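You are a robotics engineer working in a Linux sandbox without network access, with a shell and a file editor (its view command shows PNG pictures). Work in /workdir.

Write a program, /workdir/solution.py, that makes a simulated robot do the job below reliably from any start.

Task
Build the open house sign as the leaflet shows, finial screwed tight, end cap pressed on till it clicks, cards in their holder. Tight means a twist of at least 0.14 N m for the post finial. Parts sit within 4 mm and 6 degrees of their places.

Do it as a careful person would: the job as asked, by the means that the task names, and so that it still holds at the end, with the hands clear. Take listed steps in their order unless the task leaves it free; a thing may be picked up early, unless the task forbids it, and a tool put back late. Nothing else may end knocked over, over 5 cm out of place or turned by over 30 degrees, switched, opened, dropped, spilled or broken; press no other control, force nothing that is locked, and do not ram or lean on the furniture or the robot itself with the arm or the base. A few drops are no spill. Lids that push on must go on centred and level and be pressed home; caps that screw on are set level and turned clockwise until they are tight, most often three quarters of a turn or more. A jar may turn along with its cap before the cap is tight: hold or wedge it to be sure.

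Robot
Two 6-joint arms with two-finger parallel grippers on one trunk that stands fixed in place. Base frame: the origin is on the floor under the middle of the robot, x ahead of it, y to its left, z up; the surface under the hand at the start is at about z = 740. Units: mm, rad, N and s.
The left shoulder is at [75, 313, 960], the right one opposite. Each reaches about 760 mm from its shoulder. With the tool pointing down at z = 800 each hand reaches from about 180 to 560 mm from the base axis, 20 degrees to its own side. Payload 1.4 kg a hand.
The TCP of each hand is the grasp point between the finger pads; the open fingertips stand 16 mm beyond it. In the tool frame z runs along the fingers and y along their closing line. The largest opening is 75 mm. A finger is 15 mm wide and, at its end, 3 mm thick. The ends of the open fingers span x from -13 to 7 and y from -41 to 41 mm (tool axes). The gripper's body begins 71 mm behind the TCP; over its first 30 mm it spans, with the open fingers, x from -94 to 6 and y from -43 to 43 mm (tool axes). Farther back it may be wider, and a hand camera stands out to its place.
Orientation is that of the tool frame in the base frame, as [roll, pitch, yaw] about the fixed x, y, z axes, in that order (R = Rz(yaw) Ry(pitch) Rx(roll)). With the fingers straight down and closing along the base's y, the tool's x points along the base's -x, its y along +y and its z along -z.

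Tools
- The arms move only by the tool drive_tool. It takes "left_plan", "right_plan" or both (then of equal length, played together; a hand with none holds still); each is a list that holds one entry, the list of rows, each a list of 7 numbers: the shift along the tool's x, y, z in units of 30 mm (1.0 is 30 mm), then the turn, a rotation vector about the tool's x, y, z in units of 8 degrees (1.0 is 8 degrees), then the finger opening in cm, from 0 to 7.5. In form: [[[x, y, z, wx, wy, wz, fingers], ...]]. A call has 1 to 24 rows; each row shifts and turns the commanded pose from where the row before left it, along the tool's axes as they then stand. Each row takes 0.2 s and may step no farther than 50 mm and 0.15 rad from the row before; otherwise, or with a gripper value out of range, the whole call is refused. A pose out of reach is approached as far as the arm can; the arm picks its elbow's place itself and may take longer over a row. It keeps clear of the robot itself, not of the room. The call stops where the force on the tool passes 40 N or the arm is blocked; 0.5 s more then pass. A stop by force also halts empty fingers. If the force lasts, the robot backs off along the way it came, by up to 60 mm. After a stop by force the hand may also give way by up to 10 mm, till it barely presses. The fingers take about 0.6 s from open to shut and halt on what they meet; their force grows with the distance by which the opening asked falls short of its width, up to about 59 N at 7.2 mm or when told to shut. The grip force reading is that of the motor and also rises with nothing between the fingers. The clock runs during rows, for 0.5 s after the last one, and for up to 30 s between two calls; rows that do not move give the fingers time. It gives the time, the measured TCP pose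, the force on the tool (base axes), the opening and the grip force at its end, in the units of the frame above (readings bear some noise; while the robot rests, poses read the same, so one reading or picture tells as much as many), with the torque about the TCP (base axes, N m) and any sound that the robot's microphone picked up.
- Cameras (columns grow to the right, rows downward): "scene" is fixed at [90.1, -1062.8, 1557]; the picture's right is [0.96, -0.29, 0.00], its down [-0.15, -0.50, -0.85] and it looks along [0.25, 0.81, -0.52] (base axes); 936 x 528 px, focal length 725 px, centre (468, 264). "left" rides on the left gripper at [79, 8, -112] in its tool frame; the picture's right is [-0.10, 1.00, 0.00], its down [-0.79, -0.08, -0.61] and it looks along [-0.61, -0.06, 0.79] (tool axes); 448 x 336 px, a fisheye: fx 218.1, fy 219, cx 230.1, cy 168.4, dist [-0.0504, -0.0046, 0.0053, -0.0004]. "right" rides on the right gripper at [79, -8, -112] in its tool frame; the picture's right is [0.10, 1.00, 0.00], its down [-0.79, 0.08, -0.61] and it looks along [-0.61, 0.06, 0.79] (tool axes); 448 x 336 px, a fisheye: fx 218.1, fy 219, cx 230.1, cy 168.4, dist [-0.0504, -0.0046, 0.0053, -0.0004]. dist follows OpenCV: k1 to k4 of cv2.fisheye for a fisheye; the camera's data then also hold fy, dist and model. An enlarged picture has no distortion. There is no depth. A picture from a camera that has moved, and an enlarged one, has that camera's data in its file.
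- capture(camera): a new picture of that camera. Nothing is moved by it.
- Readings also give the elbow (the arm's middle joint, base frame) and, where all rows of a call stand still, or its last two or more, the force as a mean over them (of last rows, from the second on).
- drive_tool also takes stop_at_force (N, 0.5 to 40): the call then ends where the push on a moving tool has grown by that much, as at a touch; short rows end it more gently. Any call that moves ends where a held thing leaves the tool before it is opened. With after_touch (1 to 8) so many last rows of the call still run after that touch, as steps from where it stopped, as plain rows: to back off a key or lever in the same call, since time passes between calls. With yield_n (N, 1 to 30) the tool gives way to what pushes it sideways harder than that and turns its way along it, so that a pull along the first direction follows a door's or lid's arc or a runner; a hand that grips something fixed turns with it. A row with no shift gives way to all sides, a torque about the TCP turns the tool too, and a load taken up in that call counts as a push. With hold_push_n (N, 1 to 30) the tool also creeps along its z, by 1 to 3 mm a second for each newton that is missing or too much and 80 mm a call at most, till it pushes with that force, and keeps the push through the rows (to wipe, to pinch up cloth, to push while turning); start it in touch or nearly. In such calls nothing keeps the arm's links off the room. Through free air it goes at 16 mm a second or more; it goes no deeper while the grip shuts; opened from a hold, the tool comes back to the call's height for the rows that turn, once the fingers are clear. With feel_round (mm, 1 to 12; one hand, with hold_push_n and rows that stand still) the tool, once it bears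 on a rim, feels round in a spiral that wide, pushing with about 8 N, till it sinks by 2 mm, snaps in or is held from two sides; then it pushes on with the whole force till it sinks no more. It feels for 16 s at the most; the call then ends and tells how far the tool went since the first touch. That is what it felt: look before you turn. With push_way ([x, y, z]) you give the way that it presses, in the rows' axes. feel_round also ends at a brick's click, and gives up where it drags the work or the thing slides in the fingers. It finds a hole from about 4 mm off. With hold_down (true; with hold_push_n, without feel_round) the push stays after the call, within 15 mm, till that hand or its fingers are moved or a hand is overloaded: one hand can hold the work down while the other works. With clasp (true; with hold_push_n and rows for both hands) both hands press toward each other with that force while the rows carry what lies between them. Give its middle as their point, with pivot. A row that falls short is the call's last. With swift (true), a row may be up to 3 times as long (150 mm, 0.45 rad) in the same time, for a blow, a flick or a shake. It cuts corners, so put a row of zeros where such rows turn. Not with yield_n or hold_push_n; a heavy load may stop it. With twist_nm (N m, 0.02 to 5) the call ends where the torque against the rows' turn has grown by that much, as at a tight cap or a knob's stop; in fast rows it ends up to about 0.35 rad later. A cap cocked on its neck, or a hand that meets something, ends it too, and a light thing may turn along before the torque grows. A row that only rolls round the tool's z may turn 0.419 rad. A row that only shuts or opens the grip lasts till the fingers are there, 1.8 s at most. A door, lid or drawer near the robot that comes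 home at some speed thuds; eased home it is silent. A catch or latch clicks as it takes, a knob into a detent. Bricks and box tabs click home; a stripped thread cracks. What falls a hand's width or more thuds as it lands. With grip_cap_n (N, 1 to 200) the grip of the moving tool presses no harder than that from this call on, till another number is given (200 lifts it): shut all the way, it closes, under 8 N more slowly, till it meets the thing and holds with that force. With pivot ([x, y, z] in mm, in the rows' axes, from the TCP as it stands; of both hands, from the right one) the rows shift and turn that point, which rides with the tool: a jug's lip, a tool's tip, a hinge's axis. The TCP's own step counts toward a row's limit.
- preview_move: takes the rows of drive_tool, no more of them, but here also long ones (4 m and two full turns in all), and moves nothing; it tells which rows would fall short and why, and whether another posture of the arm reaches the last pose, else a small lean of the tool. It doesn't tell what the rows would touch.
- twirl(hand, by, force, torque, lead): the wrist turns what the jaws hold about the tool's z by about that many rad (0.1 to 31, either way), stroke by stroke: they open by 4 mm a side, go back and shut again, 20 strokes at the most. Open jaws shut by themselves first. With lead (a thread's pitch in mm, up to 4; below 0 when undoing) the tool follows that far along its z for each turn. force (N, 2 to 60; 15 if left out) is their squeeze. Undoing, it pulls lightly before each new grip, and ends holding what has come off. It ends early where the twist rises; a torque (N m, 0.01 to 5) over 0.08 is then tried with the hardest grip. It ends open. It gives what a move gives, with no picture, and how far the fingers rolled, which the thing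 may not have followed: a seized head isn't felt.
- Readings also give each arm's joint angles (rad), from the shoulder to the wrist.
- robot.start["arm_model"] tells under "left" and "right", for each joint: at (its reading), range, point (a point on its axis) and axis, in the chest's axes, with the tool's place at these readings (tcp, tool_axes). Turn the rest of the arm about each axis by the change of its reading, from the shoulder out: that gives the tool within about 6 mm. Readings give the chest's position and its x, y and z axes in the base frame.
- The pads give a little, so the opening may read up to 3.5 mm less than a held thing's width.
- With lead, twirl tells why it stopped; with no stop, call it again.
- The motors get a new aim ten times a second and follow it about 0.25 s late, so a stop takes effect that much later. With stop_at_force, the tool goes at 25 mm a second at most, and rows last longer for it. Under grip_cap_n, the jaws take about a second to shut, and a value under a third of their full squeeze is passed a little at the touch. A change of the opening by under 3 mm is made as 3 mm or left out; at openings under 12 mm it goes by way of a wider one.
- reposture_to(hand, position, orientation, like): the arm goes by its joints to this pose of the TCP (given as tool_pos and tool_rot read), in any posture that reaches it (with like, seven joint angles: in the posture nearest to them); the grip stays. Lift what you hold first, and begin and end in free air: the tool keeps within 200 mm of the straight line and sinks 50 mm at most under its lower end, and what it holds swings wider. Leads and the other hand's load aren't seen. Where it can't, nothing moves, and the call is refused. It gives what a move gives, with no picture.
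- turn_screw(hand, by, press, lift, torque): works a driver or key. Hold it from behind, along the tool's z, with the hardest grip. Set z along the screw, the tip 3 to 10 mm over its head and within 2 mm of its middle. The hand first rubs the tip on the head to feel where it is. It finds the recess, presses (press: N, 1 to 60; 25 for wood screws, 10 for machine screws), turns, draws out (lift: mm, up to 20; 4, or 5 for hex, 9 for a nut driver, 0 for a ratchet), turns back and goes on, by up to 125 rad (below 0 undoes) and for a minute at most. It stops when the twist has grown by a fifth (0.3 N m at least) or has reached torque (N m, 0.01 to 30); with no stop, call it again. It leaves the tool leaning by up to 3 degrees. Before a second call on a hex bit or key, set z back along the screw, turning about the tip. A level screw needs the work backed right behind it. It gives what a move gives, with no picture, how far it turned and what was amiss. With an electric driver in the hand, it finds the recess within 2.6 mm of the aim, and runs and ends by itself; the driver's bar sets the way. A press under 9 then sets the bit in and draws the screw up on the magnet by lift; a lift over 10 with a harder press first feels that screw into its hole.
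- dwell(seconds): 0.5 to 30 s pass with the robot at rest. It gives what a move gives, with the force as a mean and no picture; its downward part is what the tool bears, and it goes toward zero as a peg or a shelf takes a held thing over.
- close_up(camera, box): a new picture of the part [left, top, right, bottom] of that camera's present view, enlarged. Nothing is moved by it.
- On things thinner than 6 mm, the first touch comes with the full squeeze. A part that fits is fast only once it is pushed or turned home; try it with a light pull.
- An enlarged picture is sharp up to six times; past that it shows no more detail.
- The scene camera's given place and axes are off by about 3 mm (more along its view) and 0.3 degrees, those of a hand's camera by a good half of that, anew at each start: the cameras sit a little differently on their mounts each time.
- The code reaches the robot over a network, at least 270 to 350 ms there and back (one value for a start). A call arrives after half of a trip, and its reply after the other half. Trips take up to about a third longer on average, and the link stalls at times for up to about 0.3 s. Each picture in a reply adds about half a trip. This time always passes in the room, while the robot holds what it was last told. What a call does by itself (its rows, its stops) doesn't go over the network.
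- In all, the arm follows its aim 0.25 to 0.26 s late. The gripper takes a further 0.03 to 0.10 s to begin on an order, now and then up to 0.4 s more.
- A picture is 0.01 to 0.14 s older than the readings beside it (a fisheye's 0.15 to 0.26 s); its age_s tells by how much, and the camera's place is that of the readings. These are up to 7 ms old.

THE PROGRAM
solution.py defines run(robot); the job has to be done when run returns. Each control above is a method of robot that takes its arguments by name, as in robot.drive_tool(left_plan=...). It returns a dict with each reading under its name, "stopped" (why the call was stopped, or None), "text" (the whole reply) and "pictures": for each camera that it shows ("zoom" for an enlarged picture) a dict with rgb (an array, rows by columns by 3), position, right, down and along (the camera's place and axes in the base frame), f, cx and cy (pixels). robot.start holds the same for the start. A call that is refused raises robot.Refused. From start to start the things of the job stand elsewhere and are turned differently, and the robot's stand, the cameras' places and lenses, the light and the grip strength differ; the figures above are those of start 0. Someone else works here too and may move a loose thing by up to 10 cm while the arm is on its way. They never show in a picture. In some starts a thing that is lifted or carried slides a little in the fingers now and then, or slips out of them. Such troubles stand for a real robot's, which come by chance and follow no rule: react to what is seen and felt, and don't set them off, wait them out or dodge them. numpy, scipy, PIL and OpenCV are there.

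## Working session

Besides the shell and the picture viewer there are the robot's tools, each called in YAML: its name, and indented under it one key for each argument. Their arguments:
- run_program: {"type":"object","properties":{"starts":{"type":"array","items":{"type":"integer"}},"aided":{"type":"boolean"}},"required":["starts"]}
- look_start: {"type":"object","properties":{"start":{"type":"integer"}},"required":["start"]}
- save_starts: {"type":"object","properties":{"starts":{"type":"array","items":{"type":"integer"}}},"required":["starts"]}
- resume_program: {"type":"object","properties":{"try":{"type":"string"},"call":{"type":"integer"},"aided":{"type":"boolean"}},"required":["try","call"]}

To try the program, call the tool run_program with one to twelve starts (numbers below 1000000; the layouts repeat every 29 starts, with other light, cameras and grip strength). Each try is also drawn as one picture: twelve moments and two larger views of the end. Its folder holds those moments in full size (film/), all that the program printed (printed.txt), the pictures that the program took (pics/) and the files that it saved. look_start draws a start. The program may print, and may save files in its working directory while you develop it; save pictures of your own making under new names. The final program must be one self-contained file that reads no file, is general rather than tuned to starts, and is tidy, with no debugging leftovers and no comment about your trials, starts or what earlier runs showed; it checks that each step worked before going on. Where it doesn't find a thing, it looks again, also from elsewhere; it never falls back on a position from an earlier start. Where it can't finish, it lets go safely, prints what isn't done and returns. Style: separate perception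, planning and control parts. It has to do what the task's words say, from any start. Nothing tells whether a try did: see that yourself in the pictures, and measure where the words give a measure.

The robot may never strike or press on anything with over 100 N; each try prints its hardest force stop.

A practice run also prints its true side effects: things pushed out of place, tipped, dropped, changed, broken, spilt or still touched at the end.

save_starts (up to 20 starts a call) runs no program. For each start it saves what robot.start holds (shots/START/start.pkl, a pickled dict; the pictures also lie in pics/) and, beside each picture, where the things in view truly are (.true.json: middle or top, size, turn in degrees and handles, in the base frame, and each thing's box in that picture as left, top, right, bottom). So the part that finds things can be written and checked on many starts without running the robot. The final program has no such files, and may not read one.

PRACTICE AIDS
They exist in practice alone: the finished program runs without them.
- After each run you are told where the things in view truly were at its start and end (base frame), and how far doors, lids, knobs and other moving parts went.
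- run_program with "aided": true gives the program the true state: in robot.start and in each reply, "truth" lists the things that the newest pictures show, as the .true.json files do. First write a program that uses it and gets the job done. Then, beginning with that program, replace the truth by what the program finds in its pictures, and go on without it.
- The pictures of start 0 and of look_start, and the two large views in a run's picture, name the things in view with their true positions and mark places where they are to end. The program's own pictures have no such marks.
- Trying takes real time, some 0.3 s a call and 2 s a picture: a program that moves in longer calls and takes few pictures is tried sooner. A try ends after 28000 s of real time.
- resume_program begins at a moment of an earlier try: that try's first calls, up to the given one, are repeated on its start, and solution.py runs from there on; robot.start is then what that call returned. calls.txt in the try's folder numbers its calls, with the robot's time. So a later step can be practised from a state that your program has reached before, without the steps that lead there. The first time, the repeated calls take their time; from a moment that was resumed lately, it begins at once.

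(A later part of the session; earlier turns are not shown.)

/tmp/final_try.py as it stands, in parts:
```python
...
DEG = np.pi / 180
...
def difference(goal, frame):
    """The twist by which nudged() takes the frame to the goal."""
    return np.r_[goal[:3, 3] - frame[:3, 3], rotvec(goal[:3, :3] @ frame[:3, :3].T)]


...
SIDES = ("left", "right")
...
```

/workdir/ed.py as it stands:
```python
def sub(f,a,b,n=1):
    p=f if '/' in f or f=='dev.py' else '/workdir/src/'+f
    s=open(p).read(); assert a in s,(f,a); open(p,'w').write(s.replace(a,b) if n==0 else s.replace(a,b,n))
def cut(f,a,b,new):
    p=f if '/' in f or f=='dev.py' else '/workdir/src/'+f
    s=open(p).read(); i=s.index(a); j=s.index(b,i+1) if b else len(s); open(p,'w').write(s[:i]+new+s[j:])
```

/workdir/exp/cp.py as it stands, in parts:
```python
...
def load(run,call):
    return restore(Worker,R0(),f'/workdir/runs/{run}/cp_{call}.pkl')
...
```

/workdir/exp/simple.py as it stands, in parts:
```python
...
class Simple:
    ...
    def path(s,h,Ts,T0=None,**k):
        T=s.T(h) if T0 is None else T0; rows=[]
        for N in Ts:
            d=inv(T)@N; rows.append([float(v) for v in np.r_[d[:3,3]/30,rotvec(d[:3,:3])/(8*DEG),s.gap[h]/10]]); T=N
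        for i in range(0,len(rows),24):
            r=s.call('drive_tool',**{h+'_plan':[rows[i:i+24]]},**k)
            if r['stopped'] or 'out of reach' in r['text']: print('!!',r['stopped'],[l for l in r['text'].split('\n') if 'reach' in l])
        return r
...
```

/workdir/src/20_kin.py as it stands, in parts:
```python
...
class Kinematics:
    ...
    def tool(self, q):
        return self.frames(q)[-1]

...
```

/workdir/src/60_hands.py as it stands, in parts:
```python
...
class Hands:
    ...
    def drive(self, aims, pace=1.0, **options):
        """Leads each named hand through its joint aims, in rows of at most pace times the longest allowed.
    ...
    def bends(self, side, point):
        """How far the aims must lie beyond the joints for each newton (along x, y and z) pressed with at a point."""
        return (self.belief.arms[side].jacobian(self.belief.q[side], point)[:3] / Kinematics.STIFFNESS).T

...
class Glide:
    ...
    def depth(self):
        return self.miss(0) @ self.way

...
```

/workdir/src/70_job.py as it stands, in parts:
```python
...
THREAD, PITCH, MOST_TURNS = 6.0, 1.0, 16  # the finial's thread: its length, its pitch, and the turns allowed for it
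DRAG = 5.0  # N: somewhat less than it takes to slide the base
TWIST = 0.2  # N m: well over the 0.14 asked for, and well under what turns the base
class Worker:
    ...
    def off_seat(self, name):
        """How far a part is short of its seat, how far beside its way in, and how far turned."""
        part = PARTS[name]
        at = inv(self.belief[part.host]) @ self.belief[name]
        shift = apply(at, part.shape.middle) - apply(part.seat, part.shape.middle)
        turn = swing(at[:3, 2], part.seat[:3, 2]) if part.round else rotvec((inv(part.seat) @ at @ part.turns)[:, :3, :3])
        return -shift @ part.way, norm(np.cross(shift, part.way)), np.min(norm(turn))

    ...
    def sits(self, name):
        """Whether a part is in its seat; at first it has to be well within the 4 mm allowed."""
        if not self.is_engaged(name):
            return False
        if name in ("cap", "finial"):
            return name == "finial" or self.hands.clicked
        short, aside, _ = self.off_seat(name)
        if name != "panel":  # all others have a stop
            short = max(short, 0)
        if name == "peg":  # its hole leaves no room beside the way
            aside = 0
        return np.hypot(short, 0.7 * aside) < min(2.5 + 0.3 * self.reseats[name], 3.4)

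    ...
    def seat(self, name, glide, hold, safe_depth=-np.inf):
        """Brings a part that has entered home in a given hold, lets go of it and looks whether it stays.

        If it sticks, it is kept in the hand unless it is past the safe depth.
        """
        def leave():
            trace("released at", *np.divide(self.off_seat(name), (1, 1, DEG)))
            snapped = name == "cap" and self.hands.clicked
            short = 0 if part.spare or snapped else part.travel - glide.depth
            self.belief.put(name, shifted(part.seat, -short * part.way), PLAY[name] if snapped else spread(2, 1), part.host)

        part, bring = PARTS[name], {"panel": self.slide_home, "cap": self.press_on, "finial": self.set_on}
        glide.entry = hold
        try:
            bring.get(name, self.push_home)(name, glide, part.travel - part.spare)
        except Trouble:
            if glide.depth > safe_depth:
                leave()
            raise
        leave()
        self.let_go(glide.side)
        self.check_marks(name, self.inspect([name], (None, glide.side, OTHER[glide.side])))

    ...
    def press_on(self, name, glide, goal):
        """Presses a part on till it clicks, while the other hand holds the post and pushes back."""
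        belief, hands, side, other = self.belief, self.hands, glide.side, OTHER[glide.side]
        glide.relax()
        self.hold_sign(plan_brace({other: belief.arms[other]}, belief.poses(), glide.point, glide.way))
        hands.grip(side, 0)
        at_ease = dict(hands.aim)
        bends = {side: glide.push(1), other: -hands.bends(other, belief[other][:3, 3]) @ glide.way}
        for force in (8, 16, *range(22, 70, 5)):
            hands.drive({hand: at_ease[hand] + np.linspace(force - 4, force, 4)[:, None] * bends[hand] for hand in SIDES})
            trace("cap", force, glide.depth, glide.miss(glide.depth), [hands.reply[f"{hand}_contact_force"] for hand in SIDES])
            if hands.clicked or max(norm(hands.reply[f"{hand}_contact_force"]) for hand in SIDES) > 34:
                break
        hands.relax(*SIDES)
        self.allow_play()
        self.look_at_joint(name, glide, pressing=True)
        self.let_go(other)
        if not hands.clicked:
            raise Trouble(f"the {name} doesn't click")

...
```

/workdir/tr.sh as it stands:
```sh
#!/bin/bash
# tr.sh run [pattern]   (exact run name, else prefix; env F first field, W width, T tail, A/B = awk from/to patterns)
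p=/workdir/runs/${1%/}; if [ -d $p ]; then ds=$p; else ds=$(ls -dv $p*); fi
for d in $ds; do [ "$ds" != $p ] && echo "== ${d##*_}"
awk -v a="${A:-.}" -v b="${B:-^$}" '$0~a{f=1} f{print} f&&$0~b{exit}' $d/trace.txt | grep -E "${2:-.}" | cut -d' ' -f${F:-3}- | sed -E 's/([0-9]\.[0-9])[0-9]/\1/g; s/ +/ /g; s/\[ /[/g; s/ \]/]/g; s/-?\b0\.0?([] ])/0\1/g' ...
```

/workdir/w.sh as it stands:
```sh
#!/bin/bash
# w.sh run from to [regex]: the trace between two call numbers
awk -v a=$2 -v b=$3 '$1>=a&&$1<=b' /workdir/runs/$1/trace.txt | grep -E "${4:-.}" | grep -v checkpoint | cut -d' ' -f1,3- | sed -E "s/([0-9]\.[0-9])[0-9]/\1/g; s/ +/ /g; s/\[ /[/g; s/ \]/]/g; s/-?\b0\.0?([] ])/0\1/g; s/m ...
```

```bash
cd /workdir; cat > exp/t2.py <<'E'
import sys; sys.path.insert(0,'/workdir/exp')
from cp import *
os.chdir('/tmp')
for run,c in (('054_start154',848),('054_start96',842)):
    w=load(run,c); B=w.belief; way=-B['arm'][:3,0]
    for side,sg,pt in (('left',-1,B['left'][:3,3]),('right',1,B['right'][:3,3])):
        b=sg*w.hands.bends(side,pt)@way; K=w.hands.drawn[side]; q=B.q[side]
        print(run,side,q,w.hands.droop[side],B[side][:3,2],B[side][:3,3])
        for f in (42,47): print('  ',f,difference(K.tool(q+f*b+w.hands.droop[side]),K.tool(q))/(1,1,1,DEG,DEG,DEG),f*b)
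E
python3 exp/t2.py; grep -l "was blocked" runs/*/trace.txt | head -30; grep -h -B3 "was blocked" runs/0[0-4]*/trace.txt | grep -v TROUBLE | cut -c1-200 | head -40; grep -n "STIFFNESS" src/20_kin.py
```

```text
054_start154 left [-0.56  0.7   0.32 -0.66  0.44 -0.16] [-0.   -0.    0.    0.    0.01 -0.  ] [ 0.94 -0.08 -0.34] [570.21  50.79 856.55]
   42 [ -28.63 -103.6    36.06  -16.26   -1.74  -23.33] [-0.05 -0.   -0.01 -0.14 -0.4  -0.11]
   47 [ -34.71 -114.62   40.94  -17.94   -1.79  -26.26] [-0.06 -0.   -0.02 -0.15 -0.45 -0.12]
054_start154 right [-0.06  1.11 -0.53  1.01  1.28  1.44] [-0.    0.    0.   -0.    0.01 -0.  ] [ 0.04  0.96 -0.28] [ 560.77 -164.93  909.91]
   42 [-7.03 24.31  6.68  2.07 -0.1   2.72] [ 0.05 -0.   -0.   -0.    0.03  0.  ]
   47 [-7.96 27.22  7.35  2.25 -0.09  3.05] [ 0.06 -0.   -0.   -0.    0.03  0.01]
054_start96 left [-0.58  0.77  0.43 -1.02  0.47 -0.08] [-0.   -0.   -0.01  0.    0.    0.  ] [ 0.98 -0.1  -0.17] [571.68  57.88 854.87]
   42 [ -32.42 -101.27   29.49  -11.77   -1.84  -25.63] [-0.06 -0.   -0.01 -0.09 -0.41 -0.11]
   47 [ -39.09 -111.96   33.13  -12.97   -1.89  -28.75] [-0.06 -0.   -0.02 -0.1  -0.46 -0.12]
054_start96 right [-0.07  1.01 -0.32  0.79  1.27  1.6 ] [-0.    0.01 -0.   -0.01  0.01  0.  ] [ 0.09  0.95 -0.29] [ 559.89 -164.83  909.62]
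   42 [-6.32 23.24  4.    2.31 -0.41  2.92] [ 0.05 -0.   -0.   -0.    0.03  0.  ]
   47 [-7.27 26.11  4.65  2.49 -0.45  3.28] [ 0.06 -0.   -0.   -0.    0.03  0.  ]
runs/054_start154/trace.txt
runs/054_start96/trace.txt
71:    STIFFNESS = np.array([400, 400, 400, 17, 17, 17]) * 1000  # N mm for each rad
137:        return levers / self.STIFFNESS @ np.swapaxes(levers, -1, -2)
```

```bash
cd /workdir; python3 - <<'E'
from ed import *
f='src/70_job.py'
sub(f,'''            if glide.depth > safe_depth:
                leave()''','''            if self.hands.clicked if name == "cap" else glide.depth > safe_depth:
                leave()''')
sub(f,"If it sticks, it is kept in the hand unless it is past the safe depth.","If it sticks, it is kept in the hand unless it is past the safe depth or has clicked on.")
sub(f,'''            hands.drive({hand: at_ease[hand] + np.linspace(force - 4, force, 4)[:, None] * bends[hand] for hand in SIDES})
''','''            forces = {hand: np.minimum(np.linspace(force - 4, force, 4), MOST_BEND / np.abs(bends[hand]).max()) for hand in SIDES}
            hands.drive({hand: at_ease[hand] + np.outer(forces[hand], bends[hand]) for hand in SIDES})
''')
sub(f,'''DRAG = 5.0 ''','''MOST_BEND = 0.37  # rad: a joint that trails its aim by much more counts as blocked
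DRAG = 5.0 ''')
E
W=250 ./tr.sh 054 "END"; H=90 W=170 ./tr.sh 054_start42 "slide|TROUBLE|WHERE|MOVE|SIGN|PLACED|BASE"
```

```text
== start38
END undone [] true po+0.5 ar+0.3 pa-1.3 ri-0.5z929
== start42
END undone [] true po+0.6 ar+2.1 pa+2.8 ri+2.5z929
== start44
END undone [] true po+1.0 ar+1.0 pa+0.8 ri+2.5z929
== start47
END undone [] true po+0.7 ar+0.4 pa-1.3 ri+0.5z929
== start48
END undone [] true po+0.6 ar+0.9 pa-0.7 ri+1.0z929
== start51
END undone [] true po+0.6 ar+1.8 pa-1.8 ri+1.0z929
== start56
END undone [] true po+0.4 ar+1.6 pa-1.6 ri+0.2z929
== start74
END undone [] true po+1.4 ar+1.4 pa-2.2 ri+1.5z929
== start96
END undone [] true po+1.5 ar+0.4 pa+0 ri+2.6z929
== start103
END undone [] true po+1.0 ar+0.4 pa-1.1 ri+0.6z929
== start125
END undone [] true po0 ar+1.4 pa+0.9 ri+2.6z929
== start154
END undone ['cap', 'rider', 'finial', 'holder', 'cards'] true po+0.5 ar+0.2 pa+0.9
BASE [-42. 0 0]
MOVE post take right 2.7 2.2 
MOVE post place right 0.7 inf 
SIGN {'post': '0.1/0.1'} true po+0.0
PLACED post 0 0 1.2
MOVE arm take right 17.0 2.0 
MOVE arm hand over right 15.8 inf 
MOVE arm place left 4.6 inf 
SIGN {'arm': '-0.1/1.1'} true po+1.0 ar+0.0
PLACED arm 0 1.1 0.9
slide [-20.6 -7.7 -2.3] [-20.6 -7.7 -1.6 -0.2 0.6 -3.4] [11.0, 1.4, -2.0] [-0.1, 0.0, 0.5] 27.5 off 13mm 3deg
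slide [-7.3 -7.6 -2.6] [-7.3 -7.6 -2.8 -0.1 0.8 -3.7] [11.0, 3.2, -4.2] [-0.1, -0.0, 0.9] 27.5 off 14mm 5deg
slide [-1.6 -3.7 -1.7] [-1.6 -3.7 -2.5 -0.1 0.6 -2.5] [9.1, 4.2, -3.7] [-0.2, -0.0, 0.8] 27.5 off 14mm 5deg
slide [0 -2.1 -1.2] [0 -2.1 -2.3 0 0.3 -1.8] [8.1, 4.2, -0.7] [-0.2, 0.1, 0.9] 27.5 off 14mm 5deg
TROUBLE the base hasn't gone where it should
WHERE bring_near slide_base
slide [-6.6 0 -4.2] [-6.6 0 -1.8 1.0 1.1 -3.4] [0.6, -4.8, -1.8] [0.1, 0.0, 0.8] 27.5 off 8mm 2deg
slide [-1.7 0.5 -2.0] [-1.7 0.5 -2.3 1.5 1.2 -0.2] [2.5, -6.3, -1.4] [0.4, 0.2, 1.3] 27.8 off 12mm 4deg
slide [-1.0 -0.1 -1.3] [-1.0 -0.1 -1.3 1.2 1.0 0.6] [2.0, -5.1, -2.8] [0.1, 0.0, 1.1] 28.0 off 13mm 3deg
slide [-2.9 2.1 -2.7] [-2.9 2.1 -3.5 1. 0.5 -2.1] [3.4, -3.5, -0.5] [0.0, 0.2, 0.4] 27.5 off 11mm 2deg
slide [-2.2 1.1 -1.7] [-2.2 1.1 -2.9 1.2 0.9 -0.7] [2.1, -5.3, -1.8] [0.2, 0.0, 1.0] 27.5 off 12mm 3deg
slide [-0.4 1.1 -0.9] [-0.4 1.1 -4.2 1.5 0.8 0.4] [4.1, -7.5, -3.1] [0.3, 0.1, 1.3] 27.8 off 12mm 4deg
MOVE peg take left 7.6 2.2 
MOVE peg place left 2.9 inf 
SIGN {'peg': '-0.2/0.3'} true po+0.6 ar+0.3
PLACED peg -0.2 0.3 0.5
SIGN {'arm': '0.5/2.1'} true po+0.6 ar+0.3
MOVE panel take left 15.7 0.1 
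MOVE panel hand over left 15.1 inf 
MOVE panel place right 7.7 inf 
SIGN {'panel': '4.8/0.6'} true po+0.6 ar+2.2 pa+2.9
MOVE panel reseat right 10.5 4.7 0.6 0.2
SIGN {'panel': '0.3/0.2'} true po+0.6 ar+2.2 pa+0.8
PLACED panel 0.3 0.2 0.2
MOVE arm reseat left 4.6 2.5 2.2 1.2
SIGN {'arm': '2.5/1.5'} true po+0.5 ar+2.1 pa-0.2
PLACED arm 2.5 1.5 1.1
MOVE cap take right 11.0 5.5 
MOVE cap place right 4.7 inf 
SIGN {'cap': '-0.0/0.1'} true po+0.6 ar+0 pa-0.2
PLACED cap 0 0 0.0
SIGN {'arm': '-0.1/2.7', 'panel': '-0.1/0.3'} true po+0.6 ar+0 pa-0.2
MOVE rider take left 20.0 1.6 2.0 
MOVE rider set down left 18.4 inf 2.0 
MOVE rider take right 8.5 0.6 2.0 
MOVE rider place right 9.2 inf 
TROUBLE the rider has turned too far in the hand
WHERE install make_move place
SIGN {'arm': '0.3/2.5', 'panel': '-0.3/1.6'} true po+0.6 ar+0 pa-0.2 ri+0.5z954
MOVE rider place right 9.4 inf 2.0 
TROUBLE the rider doesn't go home
WHERE install make_move place seat push_home
SIGN {'arm': '-0.1/2.1', 'panel': '0.9/0.8', 'rider': '-0.2/1.8'} true po+0.6 ar+0.4 pa-0.2 ri+1.6z929
MOVE finial take right 5.1 3.5 
MOVE finial place right 1.7 inf 
SIGN {'finial': '6.3/0.5'} true po+0.6 ar+0.3 pa-0.2 ri+1.6z929
PLACED finial 6.2 0.4 0.6
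SIGN {'peg': '-0.0/0.3', 'finial': '0.8/0.2'} true po+0.5 ar+2.1 pa-1.2 ri+1.5z929
SIGN {'arm': '1.7/2.8', 'panel': '-0.8/0.5', 'rider': '0.2/1.0'} true po+0.5 ar+2.1 pa-1.2 ri+1.5z929
MOVE holder take right 20.3 8.7 
MOVE holder set down right 12.0 inf 
MOVE holder take right 5.6 2.0 
MOVE holder place right 2.9 inf 
SIGN {'holder': '-0.1/0.1'} true po+0.6 ar+2.0 pa-1.2 ri+1.5z929
PLACED holder 0 0.1 0.5
MOVE arm reseat left 6.3 1.1 3.7 2.8
TROUBLE the fingers shut to 36 mm on the arm
WHERE install reseat close_on
SIGN {'arm': '1.8/2.9', 'panel': '-3.2/0.5', 'rider': '0.2/1.8'} true po+0.6 ar+2.1 pa-4.2 ri+1.5z929
MOVE panel reseat right 9.1 -3.9 0.8 0.9
SIGN {'panel': '2.7/0.7'} true po+0.6 ar+2.1 pa+2.8 ri+2.5z929
PLACED panel 2.7 0.7 1.3
MOVE cards take right 23.9 12.7 
MOVE cards set down right 11.1 inf 
MOVE cards take right 5.3 1.9 
MOVE cards place right 3.0 inf 
SIGN {'cards': '0.1/1.4'} true po+0.6 ar+2.1 pa+2.8 ri+2.5z929
PLACED cards 0.1 1.3 0.3
SIGN {'post': '0.1/1.0', 'peg': '-0.1/0.4', 'finial': '0.6/0.3'} true po+0.6 ar+2.1 pa+2.8 ri+2.5z929
SIGN {'holder': '-0.1/0.3', 'cards': '0.3/1.3'} true po+0.6 ar+2.1 pa+2.8 ri+2.5z929
SIGN {'arm': '2.4/2.2', 'panel': '2.8/0.3', 'cap': '0.0/0.1', 'rider': '-0.2/1.8'} true po+0.6 ar+2.1 pa+2.8 ri+2.5z929
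```

```bash
cd /workdir; python3 - <<'E'
from ed import *
f='src/70_job.py'
sub(f,'''        short, aside, _ = self.off_seat(name)
        if name != "panel":''','''        if name == "arm" and self.sits("peg"):  # which locks it
            return True
        short, aside, _ = self.off_seat(name)
        if name != "panel":''')
sub(f,'''        if name == "peg":  # its hole leaves no room beside the way''','''        if name in ("arm", "peg"):  # their holes leave no room beside the way''')
E
H=70 W=150 F=1 ./tr.sh 054_start38 "slide|TROUBLE|WHERE|MOVE|SIGN|PLACED|BASE|marks|MARK|heard"
```

```text
54 507s BASE [-21. 0 -6.]
54 747s MOVE holder sidestep None 9.0 inf 2.0 staging
54 759s MOVE arm take right 10.7 1.8 staging
68 791s MOVE arm set down right 8.8 inf staging
81 824s MOVE cards take left 14.1 0 staging
97 845s MOVE cards set down left 13.9 inf staging
110 882s MOVE peg take left 13.5 0 staging
125 906s MOVE peg set down left 13.4 inf staging
138 939s MOVE post take left 12.1 1.9 staging
152 963s MOVE post set down left 10.1 inf staging
178 1003s slide [-97.7 -43.9 -3.5] [-93.9 -37.5 0.9 0 2.0 -2.3] [11.2, 2.8, 0] [-0.4, 0.0, 0.1] 45.8 off 3mm 0deg
180 1008s slide [-74.0 -34.4 -5.3] [-70.6 -27.9 0.3 0.1 2.2 -4.0] [8.9, 3.9, -0.6] [-0.6, -0.3, 0.5] 45.8 off 4mm 0deg
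182 1013s slide [-47.2 -21.1 -4.9] [-42.2 -16.5 2.3 -0.5 1.8 -3.1] [8.8, 3.0, 0.9] [-0.5, -0.2, 0.7] 46.2 off 4mm 0deg
184 1018s slide [-19.5 -8.6 -3.0] [-14.0 -6.0 3.1 -0.8 2.0 -0.7] [8.9, 2.4, 0.6] [-0.4, -0.2, 0.9] 46.5 off 3mm 0deg
186 1022s slide [-3.0 0.9 0.3] [5.2 4.8 3.0 -0.4 1.4 2.7] [8.4, 0.1, 0.1] [-0.1, -0.1, 0.8] 46.2 off 3mm 0deg
214 1060s MOVE holder take right 26.9 15.4 staging
229 1087s TROUBLE the holder is another way round than it seemed
229 1087s WHERE stage make_move take look_at_held check_held check_marks
275 1265s MOVE holder set down right 8.8 inf 2.0 staging
300 1318s slide [97.4 41.9 3.9] [95.1 38.8 -0.5 0 -2.2 2.9] [-16.1, 0.0, 4.4] [0.0, -0.4, -0.3] 45.8 off 3mm 0deg
302 1324s slide [74.5 33.0 4.5] [71.8 28.6 -0.7 0 -3.2 3.4] [-9.8, -6.0, 9.8] [0.6, 0.2, -0.4] 45.8 off 3mm 0deg
304 1329s slide [48.9 23.3 3.7] [46.7 18.7 -0.5 0.2 -3.4 2.7] [-15.2, -4.1, 9.4] [0.6, -0.0, -0.4] 45.8 off 3mm 0deg
306 1333s slide [18.5 10.3 1.4] [18. 6.6 -1.0 0.3 -3.4 0.8] [-8.3, -9.4, 6.3] [1.1, 0.3, -0.2] 45.8 off 3mm 0deg
308 1338s slide [0.8 1.6 -0.1] [-2.7 -3.4 -0.8 0 -2.6 -1.2] [-16.6, -1.3, 3.3] [0.2, -0.4, -0.7] 45.8 off 4mm 0deg
336 1383s MOVE post take left 11.1 1.9 
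353 1410s MOVE post hand over left 9.2 inf 
364 1432s TROUBLE the post is another way round than it seemed
364 1432s WHERE install make_move hand_over come_up look check_held check_marks
425 1543s MOVE post set down left 9.8 inf 
429 1552s TROUBLE the post is another way round than it seemed
429 1552s WHERE install make_move set_down look_at_held check_held check_marks
470 1610s MOVE post take left 11.3 1.9 
485 1634s MOVE post hand over left 9.3 inf 
504 1670s MOVE post place right 0.8 inf 
556 1775s TROUBLE the right hand met something
556 1775s WHERE install make_move place enter home_in steer_to check_free
595 1851s MOVE post place right 3.5 inf 
650 1967s SIGN {'post': '0.7/0.2'} true po-0.4
650 1967s PLACED post 0.6 0.1 0.0
650 1973s MOVE cap take right 25.9 12.1 staging
665 1994s MOVE cap set down right 12.0 inf staging
678 2035s MOVE arm take right 10.2 3.0 
692 2059s MOVE arm hand over right 7.2 inf 
713 2101s MOVE arm place left 0.2 inf 
759 2214s SIGN {'arm': '-0.3/2.2'} true po+0.6 ar+0.1
759 2214s PLACED arm -0.3 2.2 1.1
774 2257s slide [-13.3 -1.1 -4.5] [-9.4 1.1 -1.9 0.6 0.4 -2.3] [11.9, -5.6, 0.7] [0.2, 0.1, 0.7] 27.6 off 4mm 0deg
776 2264s slide [-3.2 -1.6 -2.1] [0.8 -0.9 -1.4 0.6 0.4 0.6] [8.5, -5.8, 0.7] [0.3, 0.1, 0.8] 27.6 off 4mm 0deg
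778 2270s slide [-2.5 -1.5 -1.8] [1.5 -1.5 -0.8 0.7 0.4 0.9] [6.8, -6.8, -0.2] [0.3, 0.2, 1.1] 27.6 off 3mm 0deg
780 2276s slide [-2.3 -1.6 -1.7] [2.5 -0.5 -0.8 0.7 0.4 1.5] [0.9, -3.5, 1.1] [0.2, 0.0, 1.2] 27.6 off 4mm 0deg
805 2312s MOVE peg take left 7.2 2.2 
820 2329s MOVE peg place left 3.0 inf 
860 2391s SIGN {'peg': '-0.4/0.2'} true po+1.0 ar-0.7
860 2391s PLACED peg -0.4 0.2 1.0
866 2397s SIGN {'arm': '-0.0/1.6'} true po+1.0 ar-0.7
866 2399s MOVE panel take left 11.4 0.5 
883 2420s MOVE panel hand over left 10.9 inf 
906 2473s MOVE panel place right 3.9 inf 
995 2648s SIGN {'panel': '3.3/0.3'} true po+1.1 ar+1.1 pa-2.2
995 2648s MOVE panel reseat right 4.3 3.2 0.2 0.4
1032 2701s SIGN {'panel': '-0.1/0.8'} true po+1.0 ar+1.2 pa-0.2
1032 2701s PLACED panel -0.1 0.8 0.0
1032 2701s MOVE cap take right 5.3 3.8 
1049 2720s MOVE cap place right 1.2 inf 
1091 2799s TEXT drive_tool heard: snap
1106 2829s SIGN {'cap': '-0.0/0.1'} true po-0.4 ar-0.7 pa-0.3
1106 2829s PLACED cap 0 0 0.9
1111 2844s SIGN {'arm': '0.5/2.5', 'panel': '-1.0/0.3'} true po-0.4 ar-0.7 pa-0.3
1111 2850s MOVE rider take left 15.0 4.0 
1127 2880s MOVE rider hand over left 11.0 inf 
```

```bash
cd /workdir; cat src/38_eyes.py
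```

```text
# ======================================================================================
# Perception: taking pictures and following parts in them
# ======================================================================================

class Eyes:
    WELL_SEEN, RECOGNISED, SEEN = 0.55, 0.46, 0.36  # merits of a sighting

    def __init__(self, robot, belief):
        self.robot, self.belief = robot, belief
        self.lenses = {camera: Picture(robot.start["pictures"][camera]) for camera in (*SIDES, "scene")}
        self.tones = {camera: [lens.table_tone] for camera, lens in self.lenses.items()}

    def view_of(self, camera, picture):
        back = inv(self.belief[f"{camera} camera"])
        robot = [(shape, back @ frame) for side in SIDES for shape, frame in self.belief.bodies(side, side != camera)]
        return View(picture, f"{camera} camera", robot)

    def overview(self, camera):
        """A whole picture of the table, from which the camera's colour cast is learnt unless a held part fills it."""
        if self.belief.load(camera):
            return self.whole(camera)
        picture = Picture(self.robot.capture(camera=camera)["pictures"][camera])
        self.tones[camera].append(picture.table_tone)
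        return self.view_of(camera, picture)

    def whole(self, camera):
        data = self.robot.capture(camera=camera)["pictures"][camera]
        return self.view_of(camera, Picture(data, np.median(self.tones[camera], 0)))

    def close(self, camera, centre, radius):
        """A list with an enlarged view of a ball in the room; it is empty if the camera looks elsewhere."""
        lens, seen = self.lenses[camera], apply(inv(self.belief[f"{camera} camera"]), centre)
        if seen[2] < 20 or not lens.shows(lens.project(seen)):
            return []
        widest = (lens.size if lens.bulge is None else lens.size[[1, 1]]) / 2 - 0.01
        half = widest * np.clip(radius / norm(seen) * lens.focal[1] / widest[1], 1 / 6, 0.7)
        middle = np.clip(lens.project(seen), half + 0.005, lens.size - half - 0.005)
        data = self.robot.close_up(camera=camera, box=np.r_[middle - half, middle + half].tolist())["pictures"]["zoom"]
        return [self.view_of(camera, Picture(data, np.median(self.tones[camera], 0)))]

    def in_sight(self, camera, spots, *left_out):
        """The share of spots that nothing hides from a camera."""
        view = self.view_of(camera, self.lenses[camera])
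        seen = apply(inv(self.belief[view.camera]), spots)
        free = cast(view.things(self.belief, self.belief.poses(), *left_out), unit(seen))[0] > norm(seen)
        return np.mean(free & view.picture.shows(view.picture.project(seen)) & (seen[:, 2] > 0))

    def best_fit(self, views, names, doubts, belief=None):
        """Fits parts to views, allowing the first of them ever more of a move."""
        best = None
        for doubt in doubts:
            trial = (belief or self.belief).corrected()
            trial.loosen(names[0], doubt)
            sighting = fit(trial, views, names)
            if best is None or sighting.merit > best.merit + 0.04 + 6 / max(sighting.expected, 1):
                best = sighting
            if best.merit > self.WELL_SEEN or not best.merit:
                break
        trace_fit(self.belief, best, views, names)
        return best

    def recalibrated(self, sighting, views, names):
        """A sighting, or a better one in which the flaws of an arm whose camera disagrees are found anew."""
        for side in SIDES:
            if sighting.found < 0.62 and sighting.expected > 150 and any(view.camera == f"{side} camera" for view in views):
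                trial = sighting.belief.corrected()
                trial.doubt_arm(side, 0.6)
                other = fit(trial, views, names)
                gain = 0.04 if alike(other.belief[side], sighting.belief[side], 10, 6) else 0.15
                likely = alike(other.belief[side], sighting.belief[side], 22, 7)
                if likely and other.expected > 150 and other.found > max(sighting.found + gain, 0.38 + gain):
                    trace("RECAL", side, sighting.expected, sighting.found, other.found, difference(other.belief[side], sighting.belief[side]) / (1, 1, 1, DEG, DEG, DEG))
                    sighting = other
        return sighting

    def follow(self, views, names, doubts):
        """Corrects the belief by a sighting of parts. False if they aren't where they were, None if they are hidden."""
        best = self.best_fit(views, names, doubts)
        if best.merit > self.SEEN:
            self.belief.adopt(best.belief)
        return bool(best.merit > self.SEEN) if best.merit else None

    def consider(self, views, name, at):
        """Moves a part to another pose on its parent, if views show it better there."""
        trial = self.belief.corrected()
        trial.local[name] = at
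        if fit(trial, views, [name]).merit > fit(self.belief, views, [name]).merit:
            self.belief.adopt(trial)

    def shows_faintly(self, views, name, doubt):
        """Whether a part whose edges are dim from glare or shade has stayed; the belief is then corrected."""
        sighting = self.best_fit(views, [name], [doubt])
        if stayed := sighting.found > 0.2 and paint_share(sighting.belief, views, name) > 0.5 and sighting.weakest > 0.08:
            self.belief.adopt(sighting.belief)
        return bool(stayed)

    def near_pinch(self, name, at, views, slips):
        """The best sighting of a held part near a pose in the hand; slips are (mm, degrees) between the pads."""
        trial, back = self.belief.corrected(), adjoint(inv(at))
        trial.local[name] = at
        doubts = [spread((mm, min(mm / 3, 1), mm), np.minimum(degrees * np.array([0.3, 1, 0.3]), (3, 90, 3))) for mm, degrees in slips]
        return self.best_fit(views, [name], [back @ doubt @ back.T for doubt in doubts], trial)

    def search_hand(self, name, views):
        """The best sighting of a held part that may have slid and turned far between the pads."""
        trial, side, body, guesses = self.belief.corrected(), self.belief.parent[name], Space([(PARTS[name].shape, pose())]), []
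        pads = corners((-8, -0.4 * trial.gap[side], -12), (4, 0.4 * trial.gap[side], 12))
        for x, z, degrees in itertools.product(range(-28, 29, 14), range(-28, 29, 14), range(-90, 91, 15)):
            at = trial.local[name] = shifted(turned(self.belief.local[name], degrees * DEG * Y, (0, 0, 0)), np.array([x, 0, z]))
            if body.clearance(inv(at)[None], pads)[0] < 4 and body.of_hand(inv(at)[None], trial.gap[side] + 6)[0] > -6:
                guesses.append((paint_share(trial, views, name) - np.hypot(x, z) / 200 - abs(degrees) / 400, at))
        best = Sighting(trial)
        for _, at in sorted(guesses, key=lambda guess: -guess[0])[:24]:
            best = max(best, self.near_pinch(name, at, views, [(6, 7)]), key=lambda each: each.merit)
            if best.merit > self.RECOGNISED:
                break
        return best

    def close_ups(self, name, at, count=2):
        """Enlarged views of a part at a pose, from the cameras that see it best."""
        shape, skin = PARTS[name].shape, apply(at, part_skin(name))
        middle = apply(at, shape.middle)
        merits = {camera: self.in_sight(camera, skin, name) - norm(self.belief[f"{camera} camera"][:3, 3] - middle) / 5000
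                  for camera in self.lenses}
        return [view for camera in sorted(merits, key=merits.get)[-count:] if merits[camera] > 0.1
                for view in self.close(camera, middle, shape.radius + 25)]

    def try_guess(self, name, guess, views, raised):
        """The best sighting of a part near a guessed pose, which may be the wrong way round."""
        def sighting_near(at, angle):
            trial, at = self.belief.corrected(), turned(at, angle * Z, apply(at, part.shape.middle))
            trial.put(name, at, on_table(at, 3 + part.shape.radius / 25, min(400 / part.shape.radius, 12), tilt, part.shape.middle))
            for other in contents:
                trial.put(other, RACK_SLOTS[other], spread((1, 0.5, 0.2), (2, 0.2, 0.5)), name)
            return fit(trial, views, [name, *contents])

        part, on_axis = PARTS[name], abs(guess[2, 2]) > 0.99
        contents = [other for other in RACK_SLOTS if name == "rack" and other not in self.belief.slots]
        views = views if name == "leaflet" else self.close_ups(name, guess)
        count = 1 if on_axis and (part.symmetry > 1 or part.footing) else 8 if part.round else 2
        tilt = 14 if raised else 2 if part.footing or (part.round and not on_axis) else 0.02 if name == "base" else 0.2
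        best = max((sighting_near(guess, 2 * np.pi * k / count) for k in range(count)), key=lambda each: each.merit)
        if count == 2 and 0.25 < best.merit < 0.68:
            best = max(best, sighting_near(best.belief[name], np.pi), key=lambda each: each.merit)
        if name in MARKS and best.merit > self.SEEN:
            best = self.right_way_round(name, best.belief, views)
        if part.host and best.merit:
            best.painted = paint_share(best.belief, views, name)
        trace_fit(best.belief, best, views, [name])
        return best

    def try_slot(self, name):
        """The best sighting of a part in its slot of the rack. It may stick cocked, or the rack be the other way round."""
        slot, best, views = RACK_SLOTS[name], Sighting(self.belief), {}
        for turn, degrees in ((0, 0), (0, -7), (0, 7), (0, -14), (0, 14), (np.pi, 0)):
            trial, rack = self.belief.corrected(), self.belief["rack"] @ pose(axes=rot(turn * Z))
            if turn:
                trial.put("rack", rack, on_table(rack, 2, 1))
            if turn not in views:
                views[turn] = self.close_ups(name, rack @ slot)
            at = turned(slot, degrees * DEG * Y, apply(slot, np.sign(degrees) * PARTS[name].shape.high[0] * X))
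            trial.put(name, at, spread((1.5, 0.5, 2), (3, 3, 0.7)) if degrees else spread((1, 0.5, 0.5), (2, 0.5, 0.5)), "rack")
            sighting = fit(fit(trial, views[turn], ["rack", name]).belief, views[turn], [name])
            sighting.painted = paint_share(sighting.belief, views[turn], name)
            trace_fit(trial, sighting, views[turn], [name])
            if sighting.merit > best.merit + 0.04:
                best = sighting
            if best.merit > self.WELL_SEEN:
                break
        return best

    def right_way_round(self, name, belief, views):
        """The best sighting among poses with the same outline.

        A part that is new hasn't been turned over, and one that hasn't fallen is likely to have the same side up.
        """
        options, at = [], belief[name]
        for twin in twins_of(name):
            up = (at @ twin)[2, :3]
            if name in self.belief.slots or up @ at[2, :3] > 0.9:
                trial = belief.corrected()
                trial.put(name, at @ twin, on_table(at @ twin, 1.5, 0.7, 1, PARTS[name].shape.middle))
                sighting = fit(trial, views, [name])
                bonus = 0.25 * mark_evidence(sighting.belief, views, name) + 0.03 * alike(twin, pose(), 1, 1)
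                if name in self.belief.local:
                    bonus += 0.07 * (up @ self.belief[name][2, :3] > 0.9) + 0.05 * alike(at @ twin, self.belief[name], 150, 60)
                options.append((sighting.found + bonus, sighting))
        trace("twins", name, [f"{100 * each.found:.0f}{100 * (score - each.found):+.0f}" for score, each in options])
        return max(options, key=lambda option: option[0])[1]

    def is_misread(self, name, views):
        """Whether a part's marks show it to be another way round than believed; the belief is then put right."""
        belief = self.belief
        if not MARKS.get(name) or name in belief.parent.values():
            return False
        if max(mark_evidence(belief, views, name, twin) for twin in twins_of(name)) < mark_evidence(belief, views, name) + 0.5:
            return False
        other = self.right_way_round(name, belief, views)
        if is_same_place(name, other.belief[name], belief[name], 15, 20) or other.found < fit(belief, views, [name]).found - 0.05:
            return False
        other.belief.hang(name, belief.parent[name] if belief.parent[name] in SIDES else None)
        belief.adopt(other.belief)
        return True

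    def guesses(self, name, scan, raised):
        """The poses at which a scan suggests that a part be tried."""
        belief, part = self.belief, PARTS[name]
        rests = part.rests if name in belief.slots else part.rests[:1]
        rated = sorted((guess for rest in rests for guess in scan.guesses(name, rest, raised, 4)), key=lambda guess: -guess[0])
        guesses = [at for merit, at in rated[:6] if merit > max(0.12, 0.6 * rated[0][0])]
        if raised:
            supports = Space([(PARTS[other].shape, belief[other]) for other in ("base", "rack") if other in belief.local])
            guesses = [at for at in guesses if supports.clearance(at[None], part_skin(name))[0] < 3]
            return guesses + (list(belief[part.host] @ cocked_poses(name)) if belief.hangs_on(part.host, "base") else [])
        return guesses

    def find(self, name, overviews, missed=False, surely=False):
        """Looks for a part where it last was, then wherever whole pictures suggest. True if it is found.

        One that is missed may also lie on the base or the rack, lean against them, or be cocked in its seat.
        """
        belief, part = self.belief, PARTS[name]
        least, best = self.WELL_SEEN if surely else self.RECOGNISED if part.host else self.SEEN, Sighting(belief)
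        if name in belief.local:
            best = self.best_fit(overviews + self.close_ups(name, belief[name]), [name], [on_table(belief[name], 1, 1)])
        if name in RACK_SLOTS and "rack" in belief.local and best.merit <= self.WELL_SEEN:
            best = max(best, self.try_slot(name), key=lambda each: each.merit)
        for raised in (0, 14) if missed and part.host and name in belief.slots else (0,):
            if best.merit > (self.WELL_SEEN if missed else least):
                break
            scan = Scan(belief, overviews, {other: at for other, at in belief.poses().items() if not belief.hangs_on(other, name)})
            for count, guess in enumerate(self.guesses(name, scan, raised), 1):
                best = max(best, self.try_guess(name, guess, overviews, raised), key=lambda each: each.merit)
                if best.merit > self.WELL_SEEN and (name not in belief.slots or count >= len(part.rests)):
                    break
            trace("FIND", name, raised, best.merit, name in best.belief.local and off_truth(name, best.belief[name]))
        if best.merit > least:
            belief.adopt(best.belief)
            for other in RACK_SLOTS:
                if belief.hangs_on(other, "rack"):
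                    belief.hang(other, None)
        return best.merit > least


def on_table(frame, mm, degrees, tilt=0.0, pivot=(0, 0, 0)):
    """The doubt of a pose that may slide on the table and turn about one of its points."""
    lever = adjoint(pose(pivot))
    return lever @ in_own_axes(frame, spread((mm, mm, tilt / 3), (tilt, tilt, degrees))) @ lever.T
```

```bash
cd /workdir; H=60 W=150 ./w.sh 054_start38 336 470 "post|twins|TROUBLE|gap|held|heard"; echo; H=30 W=150 ./w.sh 054_start38 214 285 "holder|twins|TROUBLE|gap|held|heard"; grep -n -A28 "def mark_evidence" src/*.py
```

```text
336 MOVE post take left 11.1 1.9 
341 #232 post n287 f73 w38 0.8mm 0.3deg
346 #234 post n281 f75 w37 0.7mm 0.2deg
349 gap 27.6 28
353 #236 post n305 f82 w53 0.2mm 0.7deg
353 held [0 0.2 -1.4 0.2 0.3 -0.6]
353 MOVE post hand over left 9.2 inf 
358 #237 post n310 f69 w38 0.2mm 0.2deg
364 #238 post n230 f60 w35 0.1mm 0.2deg
364 twins post [58+19 59+19 60+0 61+15 52+16 51+17 51-17 52-17]
364 TROUBLE the post is another way round than it seemed
364 WHERE hand_over come_up look check_held check_marks
370 #242 post n161 f73 w40 0.2mm 0.5deg
425 #278 post n263 f67 w26 2.3mm 0.7deg
425 MOVE post set down left 9.8 inf 
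429 #280 post n242 f75 w18 1.1mm 0.2deg
429 twins post [84+24 84+17 75-6 76+9 85+0 86+0 82+0 83+0]
429 TROUBLE the post is another way round than it seemed
429 WHERE set_down look_at_held check_held check_marks
435 #282 post n291 f83 w48 0.1mm 0.1deg
444 #284 post n285 f79 w38 0.4mm 0.3deg
462 #294 post n204 f70 w50 0.5mm 0.2deg
470 MOVE post take left 11.3 1.9 

214 MOVE holder take right 26.9 15.4 staging
217 #108 holder n150 f64 w46 1.3mm 0.4deg
223 #110 holder n136 f51 w41 17.8mm 1.1deg
225 gap 25.2 26.0
229 #112 holder n192 f40 w7 3.6mm 1.2deg
229 #113 holder n152 f33 w9 11.5mm 17.8deg
229 #114 holder n192 f40 w7 3.6mm 1.2deg
229 #115 holder n169 f36 w7 8.9mm 14.7deg
229 #116 holder n190 f41 w7 3.6mm 1.3deg
229 #117 holder n213 f21 w6 7.1mm 3.4deg
229 #118 holder n164 f37 w11 12.1mm 18.6deg
229 #119 holder n200 f41 w7 3.6mm 1.5deg
229 #120 holder n148 f35 w9 9.8mm 15.5deg
229 #121 holder n192 f41 w7 3.6mm 1.3deg
229 #122 holder n152 f24 w5 25.4mm 45.1deg
229 #123 holder n169 f15 w5 10.4mm 30.4deg
229 #124 holder n221 f22 w8 3.3mm 8.7deg
229 #125 holder n191 f40 w7 3.7mm 1.3deg
229 #126 holder n219 f22 w6 2.7mm 8.5deg
229 #127 holder n176 f37 w9 4.4mm 7.7deg
229 #128 holder n142 f11 w4 28.4mm 51.3deg
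229 #129 holder n156 f25 w5 23.1mm 33.9deg
229 #130 holder n179 f34 w7 13.6mm 19.7deg
229 #131 holder n180 f38 w8 9.2mm 14.7deg
229 #132 holder n192 f41 w7 3.7mm 1.4deg
229 #133 holder n146 f17 w4 24.2mm 45.4deg
229 #134 holder n200 f18 w4 23.2mm 29.5deg
229 #135 holder n158 f30 w7 19.9mm 28.2deg
229 #136 holder n154 f34 w8 11.5mm 17.7deg
229 SEARCHED holder 0.2 0.3 [-4.4 0.3 2.1 -1.4 18.3 -2.8]
src/35_belief.py:202:def mark_evidence(belief, views, name, twin=np.eye(4)):
src/35_belief.py-203-    """From -1 to 1: whether a part's print and openings show where they should, were it turned by a motion."""
src/35_belief.py-204-    votes, at = [], belief[name] @ twin
src/35_belief.py-205-    for view, (low, high) in itertools.product(views, MARKS[name]):
src/35_belief.py-206-        frame = inv(belief[view.camera]) @ at
src/35_belief.py-207-        grid = apply(frame, np.stack(np.meshgrid(*(np.arange(a, b + 1, 2.5) for a, b in zip(low, high))), -1).squeeze())
src/35_belief.py-208-        pixels, spots = view.picture.project(grid), grid.reshape(-1, 3)
src/35_belief.py-209-        free = cast(view.things(belief, {**belief.poses(), name: at}), unit(spots))[0] > norm(spots) - 1
src/35_belief.py-210-        free = ndimage.binary_erosion(free.reshape(grid.shape[:2]) & view.picture.shows(pixels), np.ones((3, 3)), border_value=1)
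src/35_belief.py-211-        if free.mean() > 0.45 and abs(unit(spots[0]) @ frame[:3, :3] @ np.equal(low, high)) > 0.3:
src/35_belief.py-212-            shades = np.where(free, tone(view.picture.colours(pixels))[..., 2], np.nan)
src/35_belief.py-213-            busy = sum(np.nanvar(np.append(np.diff(shades, axis=axis), 0)) for axis in (0, 1)) / 0.09 ** 2
src/35_belief.py-214-            votes.append(min((busy - 1) / (busy + 1), 1 if free.all() else 0.4))
src/35_belief.py-215-    return np.mean(votes or 0)
src/35_belief.py-216-
src/35_belief.py-217-
src/35_belief.py-218-def fit(belief, views, names, most=160):
src/35_belief.py-219-    """Fits the edges of parts to pictures, correcting all that their places there depend on."""
src/35_belief.py-220-    errors = np.zeros(len(belief.covariance))
src/35_belief.py-221-    for attempt in range(3):
src/35_belief.py-222-        now, probes, twists, owners = belief.corrected(errors), [], [], []
src/35_belief.py-223-        poses = now.poses()
src/35_belief.py-224-        for view, name in itertools.product(views, names):
src/35_belief.py-225-            frame, twist = now.relative(name, view.camera)
src/35_belief.py-226-            doubt = twist @ belief.covariance @ twist.T / (30 if attempt else 1)
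src/35_belief.py-227-            each = Probes(view.picture, PARTS[name].shape, frame, view.things(now, poses, name), doubt, most)
src/35_belief.py-228-            if each.count:
src/35_belief.py-229-                probes, twists, owners = probes + [each], twists + [twist], owners + [name]
src/35_belief.py-230-        if not probes:
```

```bash
cd /workdir; grep -H "TROUBLE" runs/04[6-9]_*/trace.txt runs/05*/trace.txt | sed -E 's/.*TROUBLE //; s/[0-9]+/N/g' | cut -c1-100 | sort | uniq -c | sort -rn | head -50; grep -H -B1 "TROUBLE.*another way" runs/04[6-9]_*/trace.txt runs/05*/trace.txt | grep twins | sed "s/runs.//; s/.trace.txt//; s/[',]//g"
```

```text
     29 no way is found to bring the holder to its place
     20 a move was stopped: stopped in row N (right hand): the held thing left the tool; the commanded pose 
     18 the left hand met something
     12 something holds the right hand off its way
     11 the rider isn't where it should lie
     10 the right hand met something
     10 a move was stopped: stopped in row N (left hand): the held thing left the tool; the commanded pose i
      9 the base isn't found
      7 the panel isn't found
      7 the fingers shut to N mm on the holder
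      7 the base isn't back in its place
      6 the right hand can't reach that far
      6 the post can't be held
      6 the finial isn't found
      6 the fingers shut to N mm on the panel
      6 the cap isn't where it should lie
      6 the arm isn't where it should lie
      6 no way is found to bring the cards to its place
      5 the right arm finds no free way
      5 the holder isn't where it should lie
      5 the finial has slid in the hand
      5 the cap isn't found
      5 no way is found to bring the rider to its place
      4 the sign isn't where it was
      4 the rider has slid in the hand
      4 the rider doesn't go home
      3 the post isn't where it should lie
      3 the panel has turned too far in the hand
      3 the holder is another way round than it seemed
      3 the arm is out of its seat, with other parts on it
      3 a move was stopped: stopped in row N (right hand): the force on the tool passed its limit at N N (th
      3 a move was stopped: stopped in row N (left hand): the force on the tool passed its limit at N N (the
      2 the post is another way round than it seemed
      2 the post doesn't go home
      2 the peg isn't where it should lie
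      2 the holder doesn't go in
      2 the cards isn't seen in the hand as it was taken
      2 the cards has slid in the hand
      2 the arm is another way round than it seemed
      2 a move was stopped: stopped in row N (left hand): the arm was blocked; the commanded pose is now the
      1 the rider isn't seen on the sign
      1 the rider is another way round than it seemed
      1 the rider has turned too far in the hand
      1 the post is out of its seat, with other parts on it
      1 the peg doesn't go home
      1 the panel isn't where it should lie
      1 the left hand can't reach that far
      1 the holder doesn't go home
      1 the finial isn't seen on the sign
      1 the fingers shut to N mm on the peg
047_start15-1108 2695s twins rider [63+0 64-10 63+22 63+10]
048_start61-141 450s twins arm [60+0 51+0 57+27 71+10]
048_start61-182 555s twins arm [56+0 57+0 70+24 63+3]
049_start52-1181 2707s twins holder [85+0 84+0 65-10 65-0 53+0 45+0 45+12 51+0]
054_start38-229 1087s twins holder [36+0 36+0 41-17 41-9 25+10 24+0 24+0 26+10]
054_start38-364 1432s twins post [58+19 59+19 60+0 61+15 52+16 51+17 51-17 52-17]
054_start38-429 1552s twins post [84+24 84+17 75-6 76+9 85+0 86+0 82+0 83+0]
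054_start38-1459 3674s twins holder [57+23 57+23 44-15 45-2 41+0 40+0 40+0 40+0]
```

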